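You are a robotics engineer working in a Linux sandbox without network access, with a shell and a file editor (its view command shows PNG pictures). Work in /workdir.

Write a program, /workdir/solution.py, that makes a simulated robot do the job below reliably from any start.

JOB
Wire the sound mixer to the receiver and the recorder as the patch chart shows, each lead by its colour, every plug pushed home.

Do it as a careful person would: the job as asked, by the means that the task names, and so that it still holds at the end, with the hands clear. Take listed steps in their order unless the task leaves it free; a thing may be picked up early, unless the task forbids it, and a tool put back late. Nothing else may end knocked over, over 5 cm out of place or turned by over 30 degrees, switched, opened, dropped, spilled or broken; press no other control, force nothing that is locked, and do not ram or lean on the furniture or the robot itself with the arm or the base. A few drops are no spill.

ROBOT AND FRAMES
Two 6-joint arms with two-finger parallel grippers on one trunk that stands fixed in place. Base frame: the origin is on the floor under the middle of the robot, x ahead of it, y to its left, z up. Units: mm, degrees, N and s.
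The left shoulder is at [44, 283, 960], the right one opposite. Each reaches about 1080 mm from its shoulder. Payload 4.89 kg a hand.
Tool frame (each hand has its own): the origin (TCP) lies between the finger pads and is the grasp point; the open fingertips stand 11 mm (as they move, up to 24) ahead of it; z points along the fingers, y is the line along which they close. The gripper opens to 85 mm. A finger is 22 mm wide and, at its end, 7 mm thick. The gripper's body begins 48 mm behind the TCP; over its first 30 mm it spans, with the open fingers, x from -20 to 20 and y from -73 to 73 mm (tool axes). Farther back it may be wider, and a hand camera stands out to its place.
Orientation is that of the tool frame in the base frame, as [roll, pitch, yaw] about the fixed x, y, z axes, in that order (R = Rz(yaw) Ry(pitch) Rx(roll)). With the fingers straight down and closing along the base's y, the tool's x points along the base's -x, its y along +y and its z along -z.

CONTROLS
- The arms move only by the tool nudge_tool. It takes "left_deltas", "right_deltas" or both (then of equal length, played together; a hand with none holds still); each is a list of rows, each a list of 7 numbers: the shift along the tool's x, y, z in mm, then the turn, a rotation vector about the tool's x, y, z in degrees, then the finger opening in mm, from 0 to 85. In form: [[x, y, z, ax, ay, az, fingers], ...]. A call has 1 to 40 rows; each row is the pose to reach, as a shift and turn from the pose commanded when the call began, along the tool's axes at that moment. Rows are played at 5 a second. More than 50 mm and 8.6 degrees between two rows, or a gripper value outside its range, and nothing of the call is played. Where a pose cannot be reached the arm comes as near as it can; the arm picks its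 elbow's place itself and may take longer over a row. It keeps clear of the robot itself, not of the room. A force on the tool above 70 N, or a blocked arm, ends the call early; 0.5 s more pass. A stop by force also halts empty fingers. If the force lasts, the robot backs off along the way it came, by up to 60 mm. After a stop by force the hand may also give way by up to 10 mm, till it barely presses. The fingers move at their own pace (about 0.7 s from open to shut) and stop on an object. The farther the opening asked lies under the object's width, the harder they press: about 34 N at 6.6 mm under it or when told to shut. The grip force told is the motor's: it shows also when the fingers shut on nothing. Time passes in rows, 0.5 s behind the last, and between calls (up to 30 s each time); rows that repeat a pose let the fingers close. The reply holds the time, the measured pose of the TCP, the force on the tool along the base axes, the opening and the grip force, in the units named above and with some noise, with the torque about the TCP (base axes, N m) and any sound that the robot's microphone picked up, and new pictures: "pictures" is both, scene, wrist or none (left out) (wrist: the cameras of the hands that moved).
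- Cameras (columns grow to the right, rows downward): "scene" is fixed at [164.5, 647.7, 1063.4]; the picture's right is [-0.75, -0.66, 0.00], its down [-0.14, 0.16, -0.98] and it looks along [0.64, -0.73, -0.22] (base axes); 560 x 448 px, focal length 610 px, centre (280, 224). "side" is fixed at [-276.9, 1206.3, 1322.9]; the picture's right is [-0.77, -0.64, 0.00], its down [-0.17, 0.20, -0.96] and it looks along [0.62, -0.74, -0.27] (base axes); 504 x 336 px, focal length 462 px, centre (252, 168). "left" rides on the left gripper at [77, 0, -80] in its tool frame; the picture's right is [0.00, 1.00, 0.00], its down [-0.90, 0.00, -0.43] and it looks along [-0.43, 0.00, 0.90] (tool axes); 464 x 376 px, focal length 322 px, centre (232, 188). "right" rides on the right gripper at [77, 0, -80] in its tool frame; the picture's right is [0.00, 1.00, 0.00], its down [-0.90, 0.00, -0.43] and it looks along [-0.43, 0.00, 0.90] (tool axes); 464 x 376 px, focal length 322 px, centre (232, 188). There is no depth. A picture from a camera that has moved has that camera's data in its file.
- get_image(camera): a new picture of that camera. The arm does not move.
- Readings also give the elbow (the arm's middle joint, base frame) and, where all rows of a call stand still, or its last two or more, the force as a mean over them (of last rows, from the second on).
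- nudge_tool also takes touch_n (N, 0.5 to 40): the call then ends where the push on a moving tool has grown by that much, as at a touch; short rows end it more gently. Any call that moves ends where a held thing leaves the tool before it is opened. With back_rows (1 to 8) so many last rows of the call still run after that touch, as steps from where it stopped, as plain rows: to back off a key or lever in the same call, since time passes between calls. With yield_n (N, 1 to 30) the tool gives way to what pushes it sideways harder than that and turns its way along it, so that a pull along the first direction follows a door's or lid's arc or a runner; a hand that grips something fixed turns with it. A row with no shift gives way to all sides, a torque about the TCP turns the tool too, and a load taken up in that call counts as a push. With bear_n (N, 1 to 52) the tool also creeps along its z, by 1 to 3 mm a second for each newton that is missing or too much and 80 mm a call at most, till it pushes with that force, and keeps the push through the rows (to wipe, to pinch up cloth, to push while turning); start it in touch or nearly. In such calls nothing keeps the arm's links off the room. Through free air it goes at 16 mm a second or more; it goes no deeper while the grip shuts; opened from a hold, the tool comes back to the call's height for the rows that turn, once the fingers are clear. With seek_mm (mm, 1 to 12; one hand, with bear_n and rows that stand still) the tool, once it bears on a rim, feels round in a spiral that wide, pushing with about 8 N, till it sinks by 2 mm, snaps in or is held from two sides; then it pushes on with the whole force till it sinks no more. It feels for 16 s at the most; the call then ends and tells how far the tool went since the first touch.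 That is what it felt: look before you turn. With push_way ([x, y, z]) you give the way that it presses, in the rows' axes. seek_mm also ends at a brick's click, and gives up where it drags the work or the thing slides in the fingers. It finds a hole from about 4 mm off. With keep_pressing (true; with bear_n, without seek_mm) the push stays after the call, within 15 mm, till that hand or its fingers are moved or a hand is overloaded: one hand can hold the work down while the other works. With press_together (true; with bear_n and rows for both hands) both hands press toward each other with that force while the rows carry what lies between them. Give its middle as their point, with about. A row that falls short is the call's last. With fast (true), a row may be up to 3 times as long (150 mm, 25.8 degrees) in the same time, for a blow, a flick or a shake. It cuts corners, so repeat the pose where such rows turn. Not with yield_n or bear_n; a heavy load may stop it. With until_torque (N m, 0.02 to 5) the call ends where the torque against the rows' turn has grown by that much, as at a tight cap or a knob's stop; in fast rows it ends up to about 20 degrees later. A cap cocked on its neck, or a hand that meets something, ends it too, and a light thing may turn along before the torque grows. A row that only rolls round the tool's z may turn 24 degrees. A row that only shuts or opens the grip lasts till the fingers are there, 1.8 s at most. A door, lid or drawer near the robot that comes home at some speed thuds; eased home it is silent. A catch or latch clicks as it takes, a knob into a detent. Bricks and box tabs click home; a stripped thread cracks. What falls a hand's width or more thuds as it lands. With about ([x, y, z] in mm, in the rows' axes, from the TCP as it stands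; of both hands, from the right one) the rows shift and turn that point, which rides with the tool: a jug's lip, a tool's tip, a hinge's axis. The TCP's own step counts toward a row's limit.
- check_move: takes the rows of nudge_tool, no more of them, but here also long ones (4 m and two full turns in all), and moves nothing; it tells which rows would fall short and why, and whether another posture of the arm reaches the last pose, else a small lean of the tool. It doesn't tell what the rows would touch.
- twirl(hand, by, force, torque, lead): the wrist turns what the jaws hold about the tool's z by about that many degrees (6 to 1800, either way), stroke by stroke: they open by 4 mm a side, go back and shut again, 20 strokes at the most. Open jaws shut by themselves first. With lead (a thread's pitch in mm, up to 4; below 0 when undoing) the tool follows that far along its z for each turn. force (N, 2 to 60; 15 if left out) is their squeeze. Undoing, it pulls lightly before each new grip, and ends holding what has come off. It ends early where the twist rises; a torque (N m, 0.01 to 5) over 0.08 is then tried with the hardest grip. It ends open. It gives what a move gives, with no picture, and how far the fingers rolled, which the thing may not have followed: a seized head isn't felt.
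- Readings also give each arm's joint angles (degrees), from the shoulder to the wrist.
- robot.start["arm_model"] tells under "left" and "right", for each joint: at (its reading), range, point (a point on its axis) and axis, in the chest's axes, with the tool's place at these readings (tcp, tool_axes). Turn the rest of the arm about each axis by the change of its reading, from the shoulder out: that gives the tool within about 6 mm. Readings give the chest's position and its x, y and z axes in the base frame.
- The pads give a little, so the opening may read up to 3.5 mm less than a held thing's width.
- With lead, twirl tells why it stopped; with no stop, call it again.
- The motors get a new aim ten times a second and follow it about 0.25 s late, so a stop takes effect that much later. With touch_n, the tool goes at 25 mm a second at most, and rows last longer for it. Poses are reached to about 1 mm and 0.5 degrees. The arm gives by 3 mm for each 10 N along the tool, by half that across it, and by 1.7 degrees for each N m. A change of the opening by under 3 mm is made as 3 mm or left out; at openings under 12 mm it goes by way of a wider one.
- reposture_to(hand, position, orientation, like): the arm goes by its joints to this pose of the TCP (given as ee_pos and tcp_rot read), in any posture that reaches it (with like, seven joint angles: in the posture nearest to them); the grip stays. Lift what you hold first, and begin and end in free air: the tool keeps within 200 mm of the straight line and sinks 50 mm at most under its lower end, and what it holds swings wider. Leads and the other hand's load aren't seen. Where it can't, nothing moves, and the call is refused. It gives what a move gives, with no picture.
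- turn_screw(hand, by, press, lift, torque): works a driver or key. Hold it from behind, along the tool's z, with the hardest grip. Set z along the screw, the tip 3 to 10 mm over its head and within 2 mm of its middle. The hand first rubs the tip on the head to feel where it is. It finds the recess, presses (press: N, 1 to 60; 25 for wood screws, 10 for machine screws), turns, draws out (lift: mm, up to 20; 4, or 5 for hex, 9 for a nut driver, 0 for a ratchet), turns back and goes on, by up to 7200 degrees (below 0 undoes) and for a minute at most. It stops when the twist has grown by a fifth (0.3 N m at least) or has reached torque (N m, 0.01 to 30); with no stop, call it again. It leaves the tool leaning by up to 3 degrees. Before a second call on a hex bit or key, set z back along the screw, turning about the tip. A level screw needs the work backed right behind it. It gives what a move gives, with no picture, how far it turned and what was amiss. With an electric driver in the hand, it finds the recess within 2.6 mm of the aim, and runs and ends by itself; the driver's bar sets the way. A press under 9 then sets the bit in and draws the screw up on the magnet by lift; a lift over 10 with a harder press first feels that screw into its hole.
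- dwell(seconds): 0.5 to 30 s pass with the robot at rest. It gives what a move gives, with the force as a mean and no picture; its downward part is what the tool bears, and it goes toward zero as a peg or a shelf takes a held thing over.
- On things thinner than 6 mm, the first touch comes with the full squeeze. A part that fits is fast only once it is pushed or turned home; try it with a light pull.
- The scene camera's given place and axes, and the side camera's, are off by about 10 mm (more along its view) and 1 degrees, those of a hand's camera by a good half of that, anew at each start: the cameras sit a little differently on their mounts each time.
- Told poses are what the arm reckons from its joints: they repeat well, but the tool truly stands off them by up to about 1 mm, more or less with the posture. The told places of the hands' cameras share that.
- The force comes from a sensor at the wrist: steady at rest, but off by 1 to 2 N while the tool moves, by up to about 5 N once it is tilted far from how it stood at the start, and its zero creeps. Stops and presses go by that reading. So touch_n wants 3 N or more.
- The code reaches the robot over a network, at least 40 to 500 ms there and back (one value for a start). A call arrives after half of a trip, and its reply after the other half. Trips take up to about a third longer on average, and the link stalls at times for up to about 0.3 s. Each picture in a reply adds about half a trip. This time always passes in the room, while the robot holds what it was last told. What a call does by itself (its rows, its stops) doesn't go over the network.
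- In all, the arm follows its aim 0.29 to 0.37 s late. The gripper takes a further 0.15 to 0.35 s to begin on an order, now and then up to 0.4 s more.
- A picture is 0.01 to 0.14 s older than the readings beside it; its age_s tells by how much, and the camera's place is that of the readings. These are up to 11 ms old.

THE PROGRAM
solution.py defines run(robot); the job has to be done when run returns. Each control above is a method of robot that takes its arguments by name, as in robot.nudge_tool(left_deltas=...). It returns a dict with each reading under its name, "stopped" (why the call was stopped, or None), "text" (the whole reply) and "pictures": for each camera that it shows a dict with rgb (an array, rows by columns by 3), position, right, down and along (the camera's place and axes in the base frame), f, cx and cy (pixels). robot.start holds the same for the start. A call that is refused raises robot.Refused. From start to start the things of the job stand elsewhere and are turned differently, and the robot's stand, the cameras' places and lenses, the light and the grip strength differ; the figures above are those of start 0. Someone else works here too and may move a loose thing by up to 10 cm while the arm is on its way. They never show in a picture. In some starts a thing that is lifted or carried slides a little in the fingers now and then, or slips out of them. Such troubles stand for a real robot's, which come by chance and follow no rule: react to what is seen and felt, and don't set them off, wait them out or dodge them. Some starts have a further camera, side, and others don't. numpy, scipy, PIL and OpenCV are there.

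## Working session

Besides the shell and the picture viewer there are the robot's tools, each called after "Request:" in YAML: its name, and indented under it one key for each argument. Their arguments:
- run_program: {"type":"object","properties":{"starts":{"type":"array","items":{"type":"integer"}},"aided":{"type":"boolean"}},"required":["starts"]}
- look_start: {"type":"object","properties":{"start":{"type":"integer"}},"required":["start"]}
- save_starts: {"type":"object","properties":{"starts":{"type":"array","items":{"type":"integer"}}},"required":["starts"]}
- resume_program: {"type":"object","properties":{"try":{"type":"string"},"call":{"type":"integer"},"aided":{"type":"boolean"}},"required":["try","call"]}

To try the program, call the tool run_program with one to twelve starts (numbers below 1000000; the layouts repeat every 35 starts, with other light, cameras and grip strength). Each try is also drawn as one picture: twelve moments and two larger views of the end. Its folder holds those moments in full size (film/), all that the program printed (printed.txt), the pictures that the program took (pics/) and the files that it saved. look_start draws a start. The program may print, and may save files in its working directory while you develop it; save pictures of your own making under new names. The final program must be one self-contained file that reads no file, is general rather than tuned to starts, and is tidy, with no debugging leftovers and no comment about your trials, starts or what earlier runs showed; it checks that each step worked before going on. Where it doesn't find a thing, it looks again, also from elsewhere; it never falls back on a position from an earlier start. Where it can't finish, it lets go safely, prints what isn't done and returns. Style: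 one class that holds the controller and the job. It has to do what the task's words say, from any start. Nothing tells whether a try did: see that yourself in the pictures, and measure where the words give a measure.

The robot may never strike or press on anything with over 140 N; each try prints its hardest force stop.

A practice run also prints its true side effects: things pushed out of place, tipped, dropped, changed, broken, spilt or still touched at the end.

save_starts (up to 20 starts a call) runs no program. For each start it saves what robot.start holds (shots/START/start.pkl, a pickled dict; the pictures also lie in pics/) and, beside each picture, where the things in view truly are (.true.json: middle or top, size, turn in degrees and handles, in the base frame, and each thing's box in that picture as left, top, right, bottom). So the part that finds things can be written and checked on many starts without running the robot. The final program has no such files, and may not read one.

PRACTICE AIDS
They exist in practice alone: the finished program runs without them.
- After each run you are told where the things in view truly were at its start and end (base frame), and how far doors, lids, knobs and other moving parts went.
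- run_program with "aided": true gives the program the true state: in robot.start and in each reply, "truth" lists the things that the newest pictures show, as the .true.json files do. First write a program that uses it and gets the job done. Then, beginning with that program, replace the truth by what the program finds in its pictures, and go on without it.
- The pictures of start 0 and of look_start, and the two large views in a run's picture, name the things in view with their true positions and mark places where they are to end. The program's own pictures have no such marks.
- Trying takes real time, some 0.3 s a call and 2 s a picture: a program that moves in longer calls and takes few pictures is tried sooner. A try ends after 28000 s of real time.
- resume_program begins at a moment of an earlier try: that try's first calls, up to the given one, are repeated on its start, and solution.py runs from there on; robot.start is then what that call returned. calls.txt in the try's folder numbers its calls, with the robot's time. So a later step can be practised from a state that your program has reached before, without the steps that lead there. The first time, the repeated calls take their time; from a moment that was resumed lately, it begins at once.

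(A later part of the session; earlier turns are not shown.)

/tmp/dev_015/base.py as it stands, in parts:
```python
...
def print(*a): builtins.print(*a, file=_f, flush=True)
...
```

View /workdir/dev/o.png

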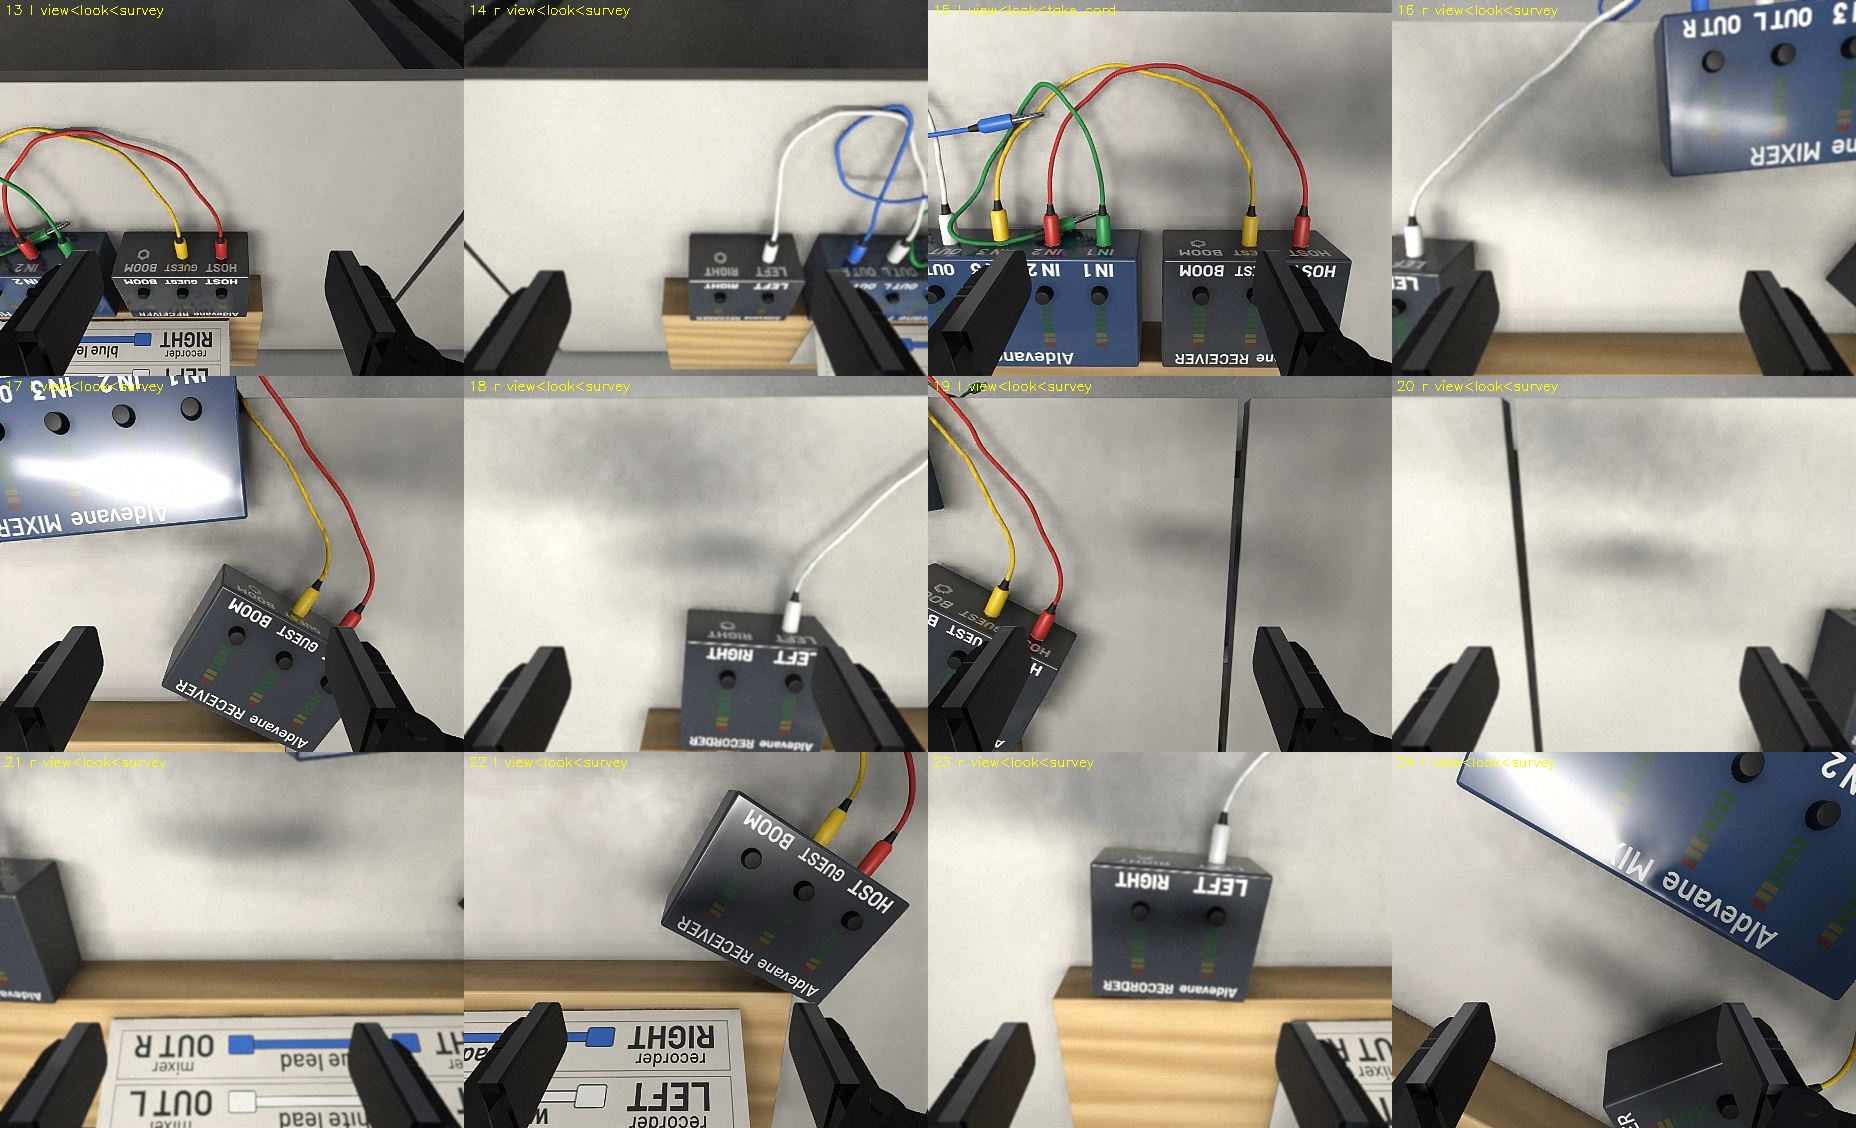

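```bash
cd /workdir && grep -n '189[0-9]\.\|190[0-9]\.' runs/019_start78/calls.txt; cat > solution.py <<'E'
import numpy as np, cv2
def run(robot):
    ims=[]
    def shot(rows):
        r=robot.nudge_tool(left_deltas=rows,pictures='both')
        print(r['left_ee_pos'],r['left_wrist_force'],r['left_grip_width'],r['stopped'])
        ims.append(np.hstack([cv2.resize(r['pictures'][k]['rgb'],(464,376)) for k in ('left','scene')]))
    shot([[0,0,0,0,0,0,22]]*3)
    shot([[0,0,-35,0,0,0,22]]*3)
    shot([[0,0,-40,0,0,0,22]]*3)
    shot([[0,0,0,0,0,0,85]]*5)
    shot([[0,0,-40,0,0,0,85]]*3)
    shot([[0,0,-30,0,0,0,85]]*3)
    cv2.imwrite('o.png',np.vstack([np.hstack(ims[i:i+2]) for i in (0,2,4)])[:,:,::-1])
E
```

```text
813:813 1890.2 s nudge_tool
814:814 1897.2 s nudge_tool
815:815 1899.0 s nudge_tool
816:816 1899.9 s nudge_tool
817:817 1901.1 s nudge_tool
818:818 1904.9 s nudge_tool
819:819 1909.8 s nudge_tool
```

```bash
cd /workdir && cat solution.py && ls dev runs | head -120 && wc -l dev/p*.py
```

```text
import numpy as np, cv2
def run(robot):
    ims=[]
    def shot(rows):
        r=robot.nudge_tool(left_deltas=rows,pictures='both')
        print(r['left_ee_pos'],r['left_wrist_force'],r['left_grip_width'],r['stopped'])
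        ims.append(np.hstack([cv2.resize(r['pictures'][k]['rgb'],(464,376)) for k in ('left','scene')]))
    shot([[0,0,0,0,0,0,22]]*3)
    shot([[0,0,-35,0,0,0,22]]*3)
    shot([[0,0,-40,0,0,0,22]]*3)
    shot([[0,0,0,0,0,0,85]]*5)
    shot([[0,0,-40,0,0,0,85]]*3)
    shot([[0,0,-30,0,0,0,85]]*3)
    cv2.imwrite('o.png',np.vstack([np.hstack(ims[i:i+2]) for i in (0,2,4)])[:,:,::-1])
dev:
X.pkl
base.py
blue.py
build.sh
buildres.sh
devwrap.py
e1.py
e2.py
e3.py
e4.py
ed.py
edge.py
ev.pkl
ev.py
g1.py
g2.py
g3.py
g4.py
g5.py
lay.py
lg.py
lg.sh
lifts.py
m_left_0.png
m_left_12.png
m_left_24.png
m_right_0.png
m_right_12.png
m_right_24.png
m_scene_0.png
m_scene_12.png
m_scene_24.png
mont.py
o.png
o1.png
p1_head.py
p2_nuts.py
p3_plugs.py
p4_ctl.py
pv.py
res.py
reswrap.py
sheet.py
sol.py
t1.py
t2.py
t3.py
t4.py
t5.py
t6.py
t_plugs.py
t_vis.py
tr.py
x1.py

runs:
003_start0
004_start0
004_start3
004_start9
005_start0
006_start0
007_start0
007_start2
008_start1
008_start13
008_start2
008_start3
008_start4
008_start5
009_start1
009_start14
009_start16
009_start26
009_start4
009_start5
009_start6
009_start8
010_start1
010_start14
010_start16
010_start22
010_start26
010_start8
011_start22
012_start10
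012_start13
012_start17
012_start2
012_start22
012_start30
012_start31
012_start32
012_start34
012_start4
012_start6
012_start9
013_start35
013_start38
013_start40
013_start42
013_start46
013_start47
013_start50
013_start53
013_start54
013_start55
013_start56
013_start58
014_start36
014_start43
014_start49
014_start51
014_start59
014_start60
014_start61
014_start62
014_start63
014_start64
  170 dev/p1_head.py
  114 dev/p2_nuts.py
  197 dev/p3_plugs.py
  996 dev/p4_ctl.py
   18 dev/pv.py
 1495 total
```

```bash
cd /workdir && cat dev/p4_ctl.py | sed -n 1,520p
```

```text
# ---------------------------------------------------------------------------- the robot

def hand_spheres(opening):
    """Spheres [x, y, z, radius] in the tool frame that stand for the fingers, the hand and its camera."""
    gap = opening / 2
    finger = [(8, gap + 3.5, 21, 3.5), (8, gap + 4.5, 11, 4.5), (7, gap + 6, 1, 6), (7, gap + 8, -12, 7),
              (7, gap + 25.5, -27, 7), (7, gap * 0.75 + 33.5, -37, 7), (7, gap * 0.5 + 41.5, -48, 7),
              (7, 58, -68, 8), (13, gap + 8, -27, 7), (13, 13, -55, 7)]
    spheres = [(sx * x, sy * y, z, r) for x, y, z, r in finger for sx in (-1, 1) for sy in (-1, 1)]
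    spheres += [(0, 0, -100, 40), (0, 0, -160, 45), (0, 0, -242, 70), (-48, 0, -108, 26), (83, 0, -92, 24)]
    return np.array(spheres, float)


class Patcher:
    """Finds the boxes and the plugs with the hand cameras and puts in one plug after another."""

    GRIP_OPENING = 22.0
    LOOK_OPENING = 85.0
    TRAVEL_HEIGHT = 125.0
    HANGING_HEIGHT = 520.0
    # How far the hand may lean away from a box that a plug lies beside, and how far it may then stand off the plug.
    LEANS = ((0, 0), (5, 0), (10, 0), (14, 0), (17, 0), (20, 0), (17, 2), (20, 2), (20, 3.5))
    # Where along a lying plug the fingers may come down, and how wide they then stand.
    ENTRIES = ((0, 22), (0, 18), (-12, 18), (12, 18), (-24, 18), (-40, 12), (-54, 12), (30, 12))

    def __init__(self, robot):
        self.robot = robot
        self.state = dict(robot.start)
        self.opening = {hand: min(85.0, robot.start[hand + '_grip_width']) for hand in HANDS}
        self.arms = {hand: self.arm_geometry(robot.start['arm_model'][hand]) for hand in HANDS}
        self.parked = dict.fromkeys(HANDS, False)
        self.camera_at = {hand: (robot.start['pictures'][hand]['position'] - self.pose(hand)[:3])
                          @ tool_axes(self.pose(hand)[3:]) for hand in HANDS}
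        self.mount = {hand: np.zeros(6) for hand in HANDS}
        self.table = dict.fromkeys(HANDS, USUAL_TABLE_Z)
        self.hands = list(HANDS)
        self.busy = set()
        self.calibrated = set()
        self.bench_yaw = 0.0
        self.boxes = {}
        self.labels = {}
        self.colour_of = {socket: colour for colour, sockets in CHART.items() for socket in sockets}
        self.filled = set()
        self.snapped = set()
        self.loose = {}
        self.hidden = set()
        self.lanes = {}
        self.tries = dict.fromkeys(self.colour_of, 0)
        self.done = set()

    def note(self, *words):
        pass

    # ------------------------------------------------------------------------ reach and room

    def arm_geometry(self, model):
        """The few lengths that decide what an arm reaches."""
        points = np.array(model['point']) + self.state['chest position']
        across, tool = np.array(model['axis'][1]), np.array(model['tool_axes'][2])
        tcp = np.array(model['tcp']) + self.state['chest position']
        wrist = tcp - tool * ((tcp - points[5]) @ tool)
        links = np.diff(points[[1, 3, 4]], axis=0)
        return SimpleNamespace(
            base=points[0], aside=(wrist - points[0]) @ across, tool=np.linalg.norm(tcp - wrist),
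            wrist=np.linalg.norm(wrist - points[5]),
            length=np.linalg.norm(links - np.outer(links @ across, across), axis=1).sum())

    def posture(self, hand, pose):
        """At this pose: the bearing of the arm, the angle of its last joint, and the mm it could stretch farther."""
        arm, axes = self.arms[hand], tool_axes(pose[3:])
        out = pose[:3] - arm.tool * axes[:, 2] - arm.base
        radius = np.linalg.norm(out[:2])
        ahead = bearing(out) - np.degrees(np.arcsin(arm.aside / max(radius, 200)))
        across = heading(ahead + 90.0)
        wrist_axis = unit(np.cross(axes[:, 2], across))
        spare = arm.length - 10 - np.linalg.norm(out - arm.aside * across - arm.wrist * wrist_axis)
        return ahead, bearing(-wrist_axis @ axes), spare if radius > 330 else -1.0

    def spare_reach(self, hand, pose):
        """By how many mm the arm could stretch farther at this pose; negative where it cannot take it."""
        _, twist, spare = self.posture(hand, pose)
        return spare if abs(twist) < 165 else -1.0

    def in_box_frame(self, name, points):
        """Points as [depth behind the box's front, left of its middle, height over the table]."""
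        place = self.boxes[name]
        frame = np.stack([heading(place[2]), heading(place[2] + 90.0), UP], -1)
        return (points - [*place[:2], self.table_z()]) @ frame

    def box_distance(self, points):
        """How far points are from the nearest box or knob."""
        distance = np.full(points.shape[:-1], np.inf)
        for name in self.boxes:
            local = self.in_box_frame(name, points)
            outside = np.abs(local - [BOX_DEPTH / 2, 0, 0]) - [BOX_DEPTH / 2, BOX_WIDTH[name] / 2, BOX_HEIGHT]
            distance = np.minimum(distance, np.linalg.norm(np.maximum(outside, 0), axis=-1))
            for left in SOCKETS[name].values():
                outside = np.stack([np.hypot(local[..., 0] - KNOB_DEPTH, local[..., 1] - left) - KNOB_RADIUS,
                                    local[..., 2] - KNOB_HEIGHT], -1)
                distance = np.minimum(distance, np.linalg.norm(np.maximum(outside, 0), axis=-1))
        return distance

    def clearance(self, pose, opening, but=None):
        """The hand's least distance from the boxes, the plugs in them (but one), the chart, the table and a busy hand."""
        spheres = hand_spheres(opening)
        centres = pose[:3] + spheres[:, :3] @ tool_axes(pose[3:]).T
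        distance = self.box_distance(centres)
        for name, label in self.filled - {but}:
            local = self.in_box_frame(name, centres) - [0, SOCKETS[name][label], SOCKET_HEIGHT]
            local[:, 0] -= np.clip(local[:, 0], -40, 0)
            distance = np.minimum(distance, np.linalg.norm(local, axis=1) - BARREL_RADIUS)
        if 'mixer' in self.boxes:
            distance = np.minimum(distance, BOX_DEPTH + 15 - self.in_box_frame('mixer', centres)[:, 0])
        for hand in self.busy:
            distance = np.minimum(distance, np.linalg.norm(centres[:, :2] - self.pose(hand)[:2], axis=1) - 250)
        distance[-5:] = np.minimum(distance[-5:], centres[-5:, 2] - self.table_z() - 15)
        return float(np.min(distance - spheres[:, 3]))

    def table_z(self, hand=None):
        """The table's height as this hand's arm reckons it."""
        if hand in self.calibrated:
            return self.table[hand]
        return float(np.mean([self.table[hand] for hand in self.calibrated or HANDS]))

    def bench_point(self, ahead, left, height=0.0):
        """A point measured from the middle of the mixer's front, on the table."""
        return (np.array([*self.boxes['mixer'][:2], self.table_z() + height])
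                + ahead * heading(self.bench_yaw) + left * heading(self.bench_yaw + 90.0))

    def on_bench(self, points):
        """Points as [ahead, left] of the middle of the mixer's front."""
        return (points[..., :3] - self.bench_point(0, 0)) @ heading(self.bench_yaw + np.array([0.0, 90.0])).T

    def mouth(self, socket, hand=None):
        """A socket's place: [x, y, z, yaw]."""
        name, label = socket
        place = self.boxes[name]
        point = np.array([*place[:2], self.table_z(hand) + SOCKET_HEIGHT]) + SOCKETS[name][label] * heading(place[2] + 90.0)
        return np.r_[point, place[2]]

    # ------------------------------------------------------------------------ moving

    def free_hands(self):
        return [hand for hand in self.hands if hand not in self.busy]

    def pose(self, hand):
        turn = Rotation.from_euler('xyz', self.state[hand + '_tcp_rot'], degrees=True)
        yaw, roll, pitch = turn.as_euler('ZXY', degrees=True)
        return np.r_[self.state[hand + '_ee_pos'], yaw, roll, wrap(180.0 - pitch)]

    def play(self, hand, rows, **options):
        reply = self.robot.nudge_tool(**{hand + '_deltas': [[float(v) for v in row] for row in rows]}, **options)
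        self.state.update(reply)
        return reply

    def move(self, hand, goal, step=40.0, **options):
        """Goes straight to a pose. True unless a touch or a force stopped the hand on its way."""
        self.parked[hand] = False
        while True:
            start = self.pose(hand)
            turn = sum(self.posture(hand, goal)[:2]) - sum(self.posture(hand, start)[:2])
            change = goal - start
            change[3] = turn + wrap(change[3] - turn)
            count = int(np.ceil(max(np.linalg.norm(change[:3]) / step, np.abs(change[3:]).sum() / 8.0, 1)))
            axes = tool_axes(start[3:])
            played = min(count, 40 if np.abs(change[3:]).sum() < 160 else 18)
            poses = start + np.outer(np.arange(1, played + 1) / count, change)
            rows = [[*((pose[:3] - start[:3]) @ axes),
                     *Rotation.from_matrix(axes.T @ tool_axes(pose[3:])).as_rotvec(degrees=True),
                     self.opening[hand]] for pose in poses]
            if self.play(hand, rows, **options)['stopped']:
                return False
            if played == count:
                return True
            if np.abs(self.pose(hand)[:3] - poses[-1, :3]).max() > 20:
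                return False

    def shift(self, hand, by, **options):
        return self.move(hand, self.pose(hand) + np.r_[by, 0, 0, 0], **options)

    def carry(self, hand, goal):
        """Takes a held plug to a pose. False if it was lost, or its cord is caught on something."""
        for _ in range(3):
            if self.move(hand, goal, touch_n=4.5):
                return True
            if not self.holding(hand):
                break
        return False

    def set_fingers(self, hand, opening):
        """Opens or shuts the fingers and tells how wide they stand."""
        self.opening[hand] = opening
        return self.play(hand, [[0, 0, 0, 0, 0, 0, opening]] * 3)[hand + '_grip_width']

    def travel(self, hand, goal, opening):
        """Goes to a pose by a way above the boxes, with the other hand put aside. True if it got there."""
        for other in set(HANDS) - self.busy - {hand}:
            self.park(other)
        return self.fly(hand, goal, opening)

    def fly(self, hand, goal, opening):
        level = self.table_z() + self.TRAVEL_HEIGHT
        start = self.pose(hand)
        if start[2] < level - 10:
            self.shift(hand, (level - start[2]) * UP)
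        self.opening[hand] = opening
        if goal[2] < level - 10:
            self.move(hand, np.r_[goal[:2], level, goal[3:]])
            self.move(hand, goal, touch_n=8)
        else:
            self.move(hand, goal)
        return np.abs(wrap(self.pose(hand) - goal)).max() < 5

    def park(self, hand):
        if not self.parked[hand]:
            base = self.arms[hand].base
            outward = 20.0 * np.sign(base[1])
            goal = np.r_[base[:2] + 450 * heading(outward)[:2], self.table_z() + 310, outward, 0, 0]
            self.fly(hand, goal, self.LOOK_OPENING)
            self.parked[hand] = True

    # ------------------------------------------------------------------------ looking

    def picture(self, hand):
        """A picture of the hand's camera, placed by the tool's reading so that sight and motion agree."""
        picture = self.play(hand, [[0, 0, 0, 0, 0, 0, self.opening[hand]]], pictures='wrist')['pictures'][hand]
        pose = self.pose(hand)
        return {**picture, 'position': pose[:3] + tool_axes(pose[3:]) @ self.camera_at[hand]}

    def view(self, hand):
        return make_view(self.picture(hand), self.mount[hand])

    def viewpoint(self, target, distance, angles, hands, aim=20.0):
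        """A hand and a pose, as near to these angles as reach allows, with the target aim degrees off the fingers."""
        ray = np.array([-np.sin(np.radians(aim)), 0.0, np.cos(np.radians(aim))])
        best, least = None, np.inf
        for change in VIEW_CHANGES:
            effort = np.abs(change) @ [0.4, 1.0, 0.8]
            if effort >= least:
                break
            turned = np.add(angles, change)
            pose = np.r_[target - tool_axes(turned) @ (self.camera_at['left'] + distance * ray), turned]
            for hand in hands:
                spare = self.spare_reach(hand, pose)
                cost = effort + 10 * (1 - ramp(spare, 0, 250)) + 8 * (hand not in self.calibrated) + 3 * self.parked[hand]
                if (spare > 0 and cost < least and pose[2] > self.table_z() + 80 and turned[2] < 55
                        and self.clearance(pose, self.LOOK_OPENING) > 12):
                    best, least = (hand, pose), cost
        return best

    def look(self, target, distance, angles, hands=HANDS, aim=20.0):
        """The hand that looked at the target and its view; None for both where no hand can."""
        while choice := self.viewpoint(target, distance, angles, [hand for hand in self.free_hands() if hand in hands], aim):
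            hand, pose = choice
            if self.calibrate(hand):
                self.travel(hand, pose, self.LOOK_OPENING)
                return hand, self.view(hand)
        return None, None

    def find_boxes(self):
        """Finds the three boxes by their rows of sockets, beginning from where the leads lie."""
        stretches = [lead_stretch(make_view(picture), USUAL_TABLE_Z + 3)
                     for picture in self.robot.start['pictures'].values()]
        guesses = [(middle + 110 * heading(yaw), yaw) for middle, yaw, length in
                   sorted(stretches, key=lambda stretch: -stretch[2]) if length > 150][:2]
        guesses += [(820 * heading(yaw), yaw) for yaw in (0.0, 35.0, -35.0)]
        for point, yaw in guesses:
            if self.search_box('mixer', point, yaw, (-70, 70, -210, 210)):
                break
        else:
            raise LookupError('the mixer was not found')
        self.bench_yaw = self.boxes['mixer'][2]
        for name, side in (('receiver', 1), ('recorder', -1)):
            point = self.bench_point(0, side * (BOX_WIDTH['mixer'] / 2 + BOX_WIDTH[name] / 2 + 30))
            if not self.search_box(name, point, self.bench_yaw, side * np.array([0, 60, -60, 180, -490])):
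                raise LookupError(f'the {name} was not found')
        self.bench_yaw = float(np.median([place[2] for place in self.boxes.values()]))
        self.hands = [hand for hand in HANDS if any(
            self.socket_roll(hand, socket, 20) is not None for socket in self.colour_of)]

    def search_box(self, name, point, yaw, offsets):
        """Looks along the row of boxes until this one's sockets show, and learns its lettering."""
        for distance in (330, 260):
            for offset in offsets:
                z = self.table_z() + SOCKET_HEIGHT
                target = np.r_[point[:2], z] + offset * heading(yaw + 90.0)
                choice = self.viewpoint(target, distance, (yaw, 0, 35), self.hands)
                if choice is None:
                    continue
                self.travel(*choice, self.LOOK_OPENING)
                view = self.view(choice[0])
                match = match_row(find_nuts(view, yaw, z), name, yaw)
                if match:
                    self.boxes[name] = match[0]
                    self.labels[name] = sample(view, ink(view), label_band(name, match[0][None], z)[0])
                    return True
        return False

    def calibrate(self, hand):
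        """Finds how the hand's camera sits on its mount, and the table's height, from views of the sockets.

        True if that is known now. A hand for which it fails is not used any more.
        """
        for _ in range(2):
            if hand in self.calibrated:
                break
            sightings = []
            side = np.sign(self.arms[hand].base[1])
            targets = [self.bench_point(0, side * left, SOCKET_HEIGHT) for left in (170, 0, -170)]
            target = min(targets, key=lambda point: np.linalg.norm(point - self.arms[hand].base))
            for distance, yaw, roll, tilt in ((340, 0, 0, 30), (250, 30, 0, 30), (220, 0, 20, 35), (220, 0, 0, 10),
                                              (220, 0, -20, 35), (250, -30, 0, 30), (280, 0, 0, 45)):
                choice = self.viewpoint(target, distance, (self.bench_yaw + yaw, roll, tilt), [hand])
                if choice and self.travel(*choice, self.LOOK_OPENING):
                    sightings += self.sight_sockets(self.picture(hand), hand)
            self.fit_mount(hand, sightings)
        if hand not in self.calibrated:
            self.hands.remove(hand)
        return hand in self.calibrated

    def sight_sockets(self, picture, hand):
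        """(picture, box, socket's index, pixel) for each known socket whose nut shows."""
        view, z = make_view(picture, self.mount[hand]), self.table_z() + SOCKET_HEIGHT
        nuts = find_nuts(view, self.bench_yaw, z)
        sightings = []
        for name, place in self.boxes.items():
            for index, point in enumerate(socket_points(name, place, z)):
                near = [nut for nut in nuts if np.linalg.norm(nut.point - point) < 18 and nut.quality > 0.76]
                if near:
                    sightings.append((picture, name, index, max(near, key=lambda nut: nut.quality).pixel))
        return sightings

    def fit_mount(self, hand, sightings):
        names = sorted({name for _, name, _, _ in sightings})
        if len(sightings) < 12:
            return

        def errors(values):
            places = dict(zip(names, values[7:].reshape(-1, 3)))
            views = {id(picture): picture for picture, _, _, _ in sightings}
            views = {key: make_view(picture, values[:6]) for key, picture in views.items()}
            seen = [project(views[id(picture)], socket_points(name, places[name], values[6])[index]) - pixel
                    for picture, name, index, pixel in sightings]
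            return np.r_[np.ravel(seen) / 0.4, (values - guess) / doubt]

        guess = np.r_[np.zeros(6), self.table_z() + SOCKET_HEIGHT, np.ravel([self.boxes[name] for name in names])]
        doubt = np.r_[4, 4, 8, 0.7, 0.7, 0.7, 20, [30, 30, 3] * len(names)]
        fit = least_squares(errors, least_squares(errors, guess, loss='soft_l1').x, loss='cauchy', f_scale=2)
        misses = 0.4 * np.hypot(*fit.fun[:2 * len(sightings)].reshape(-1, 2).T)
        self.note('calibration', hand, len(sightings), fit.x, np.percentile(misses, [50, 80, 100]))
        self.boxes.update(zip(names, fit.x[7:].reshape(-1, 3)))
        if np.percentile(misses, 80) < 1.5:
            self.mount[hand], self.table[hand] = fit.x[:6], fit.x[6] - SOCKET_HEIGHT
            self.calibrated.add(hand)

    def learn_labels(self):
        """Takes each box's lettering afresh with a calibrated camera, to follow the box by later."""
        for name in self.boxes:
            for distance, roll in ((260, 0), (300, 10), (300, -10), (350, 0)):
                middle = np.r_[self.boxes[name][:2], self.table_z() + SOCKET_HEIGHT]
                hand, view = self.look(middle, distance, (self.boxes[name][2], roll, 40), aim=15)
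                if view is None:
                    continue
                z = self.table_z(hand) + SOCKET_HEIGHT
                match = match_row(find_nuts(view, self.bench_yaw, z), name, self.bench_yaw)
                if match:
                    def errors(place):
                        points = socket_points(name, place, z)
                        return np.ravel([project(view, points[index]) - nut.pixel for index, nut in match[1].items()])

                    self.boxes[name] = least_squares(errors, match[0]).x
                    self.labels[name] = sample(view, ink(view), label_band(name, self.boxes[name][None], z)[0])
                    self.note('label', name, self.boxes[name])
                    break
            else:
                raise LookupError(f'the {name} could not be seen well')

    def follow_box(self, name, hand, view):
        """Takes the box's present place from its lettering. True if it was found."""
        empty = [left for label, left in SOCKETS[name].items() if (name, label) not in self.filled]
        for reach in (16, 120):
            place, quality = locate_box(view, name, self.labels[name], empty, self.boxes[name],
                                        self.table_z(hand) + SOCKET_HEIGHT, reach)
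            self.note('box', name, place, round(quality, 2))
            if quality > 0.5:
                self.boxes[name] = place
                return True
        return False

    def spot_plugs(self, hand, view):
        """The loose plugs in a view, on the table or on a box, and the view's maps."""
        table = self.table_z(hand)

        def unplugged(points):
            free = np.ones(len(points), bool)
            for socket in self.filled:
                mouth = self.mouth(socket)
                for out in (12, 30):
                    pixel = project(view, mouth[:3] - out * heading(mouth[3]))
                    free &= np.linalg.norm(points - on_level(view, pixel, points[:1, 2].sum()), axis=1) > 13
            return free

        def on_table(points):
            up_the_ray = points + (view.eye - points) * (BOX_HEIGHT - 15) / (view.eye[2] - table)
            local = self.on_bench(points)
            return (unplugged(points) & (self.box_distance(points) > 0) & (self.box_distance(up_the_ray) > 0)
                    & (local[:, 0] < BOX_DEPTH) & (local[:, 0] > -330) & (np.abs(local[:, 1]) < 700))

        def on_box(points):
            return self.box_distance(points - 15 * UP) <= 0

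        colours = [colour for colour, ends in CHART.items() if not self.filled >= set(ends)]
        plugs, layers = find_plugs(view, table + BARREL_RADIUS, colours, on_table)
        raised, _ = find_plugs(view, table + BOX_HEIGHT + BARREL_RADIUS + 1, [c for c in colours if c in HUES], on_box)
        plugs += [plug for plug in raised if plug.quality > 0.55]
        self.note('spotted', [(plug.colour, plug.place.round(1).tolist(), round(plug.quality, 2)) for plug in plugs])
        return [plug for plug in plugs if plug.quality > 0.45], layers

    def survey(self, wanted):
        """Looks over the table, from ever more places, until the plugs for these sockets have been seen."""
        if self.hidden >= set(wanted):
            return
        lefts = [self.on_bench(self.loose.pop(socket))[1] for socket in wanted if socket in self.loose]
        seen, found = [], {}
        for ahead, offsets, distance, yaw, tilt in (
                (-105, (*lefts, 0, 290, -290, 520, -520), 330, 0, 0), (40, (250, 0, -250), 330, 0, 0),
                (-80, (150, -150, 430, -430), 260, 35, 0), (-150, (300, 0, -300), 330, 0, 30)):
            for left in sorted(offsets, key=lambda left: abs(left - np.mean(lefts or 0))):
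                angles = (self.bench_yaw + yaw * np.sign(left), 0, tilt - 10)
                hand, view = self.look(self.bench_point(ahead, left), distance, angles, aim=17)
                if view is not None:
                    seen = sorted(seen + self.spot_plugs(hand, view)[0], key=lambda plug: -plug.quality)
                    found = self.assign(seen)
                if all(socket in found and found[socket].quality > 0.6 for socket in wanted):
                    break
            if all(socket in found for socket in wanted):
                break
        else:
            self.hidden = set(self.colour_of) - set(found)
        self.loose.update({socket: plug.place for socket, plug in found.items()})

    def assign(self, plugs):
        """{socket: plug} for plugs in order of quality: a lead's plug that lies or points outward is its outer one."""
        found = {}
        for colour, (inner, outer) in CHART.items():
            def outward(plug):
                return self.side_of(inner) * self.on_bench(plug.place[:3] + 150 * heading(plug.place[3]))[1]

            free = [socket for socket in (inner, outer) if socket not in self.filled]
            ends = []
            for plug in plugs:
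                if plug.colour == colour and all(np.linalg.norm(plug.place[:2] - end.place[:2]) > 45 for end in ends):
                    ends.append(plug)
            if len(ends) >= len(free):
                found.update(zip(free, sorted(ends[:len(free)], key=outward)))
            elif ends:
                found[outer if outward(ends[0]) > 150 else inner] = ends[0]
        return found

    # ------------------------------------------------------------------------ picking up

    def grip_pose(self, place, roll, tilt, height=0.3, along=-1.0):
        """The pose at which the shut fingers hold a plug, their lowest corner so high over what it lies on."""
        axes = tool_axes((place[3], roll, tilt))
        corner = 11 * abs(axes[2, 0]) + (BARREL_RADIUS + 7.5) * abs(axes[2, 1])
        bite = (BARREL_RADIUS - height - corner) / -axes[2, 2]
        point = place[:3] + along * heading(place[3])
        return np.r_[point + (bite - FINGERTIP) * axes[:, 2], place[3], roll, tilt], bite

    def socket_roll(self, hand, socket, tilt):
        """The least roll with which this hand, so tilted, reaches a socket; None if there is none."""
        mouth = self.mouth(socket)
        for roll in (0, 8, -8, 16, -16, 24, -24, 30, -30):
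            axes = tool_axes((mouth[3], roll, tilt))
            pose = np.r_[mouth[:3] - 16 * heading(mouth[3]) - 20 * axes[:, 2], mouth[3], roll, tilt]
            farther = pose + np.r_[18 * heading(mouth[3]) + 15 * UP, 0, 0, 0]
            if self.spare_reach(hand, farther) > 0 and self.clearance(pose, 16, socket) > 0:
                return roll
        return None

    def plan_grip(self, place, socket):
        """The best hand, roll, tilt and spot to take a lying plug with, and whether that grip can put it in."""
        best = None
        for hand, tilt in product(self.free_hands(), (0, 10, 20, 30, 40)):
            socket_roll = self.socket_roll(hand, socket, tilt)
            for (lean, aside), side in product(self.LEANS, (1, -1)):
                roll, spot = side * lean, place - np.r_[side * aside * heading(place[3] + 90.0), 0]
                pose, bite = self.grip_pose(spot, roll, tilt)
                spare = min(self.spare_reach(hand, pose), self.spare_reach(hand, pose + np.r_[40 * UP, 0, 0, 0]))
                if spare < 0 or bite + 11 * np.tan(np.radians(tilt)) < 1.4:
                    continue
                room = self.clearance(pose, self.GRIP_OPENING)
                cost = (100 * (socket_roll is None) + 0.3 * abs(socket_roll or 0) + 0.5 * tilt + lean + 3 * aside
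                        + 0.02 * tilt * lean + 12 * (1 - ramp(room, 1, 6)) + 6 * (1 - ramp(spare, 0, 150))
                        + 8 * (self.arms[hand].base[1] * self.side_of(socket) < 0))
                if room >= 1 and (best is None or cost < best.cost):
                    best = SimpleNamespace(hand=hand, roll=roll, tilt=tilt, cost=cost, place=spot,
                                           direct=socket_roll is not None)
        return best

    def close_up(self, end, socket):
        """Looks straight down on one end of a lead: its place, what lies round it, and the grip that takes it to a socket.

        None if that plug cannot be found or gripped.
        """
        for _ in range(4):
            if end not in self.loose:
                self.survey([end])
            if end not in self.loose:
                break
            place = self.loose[end]
            grip = self.plan_grip(place, socket)
            hand, view = self.look(place[:3], 175, (place[3], 0, -12), [grip.hand] if grip else HANDS, aim=14)
            if view is None:
                break
            plugs, layers = self.spot_plugs(hand, view)
            plug = next((plug for plug in plugs if plug.colour == self.colour_of[end]
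                         and np.linalg.norm(plug.place[:2] - place[:2]) < 120), None)
```

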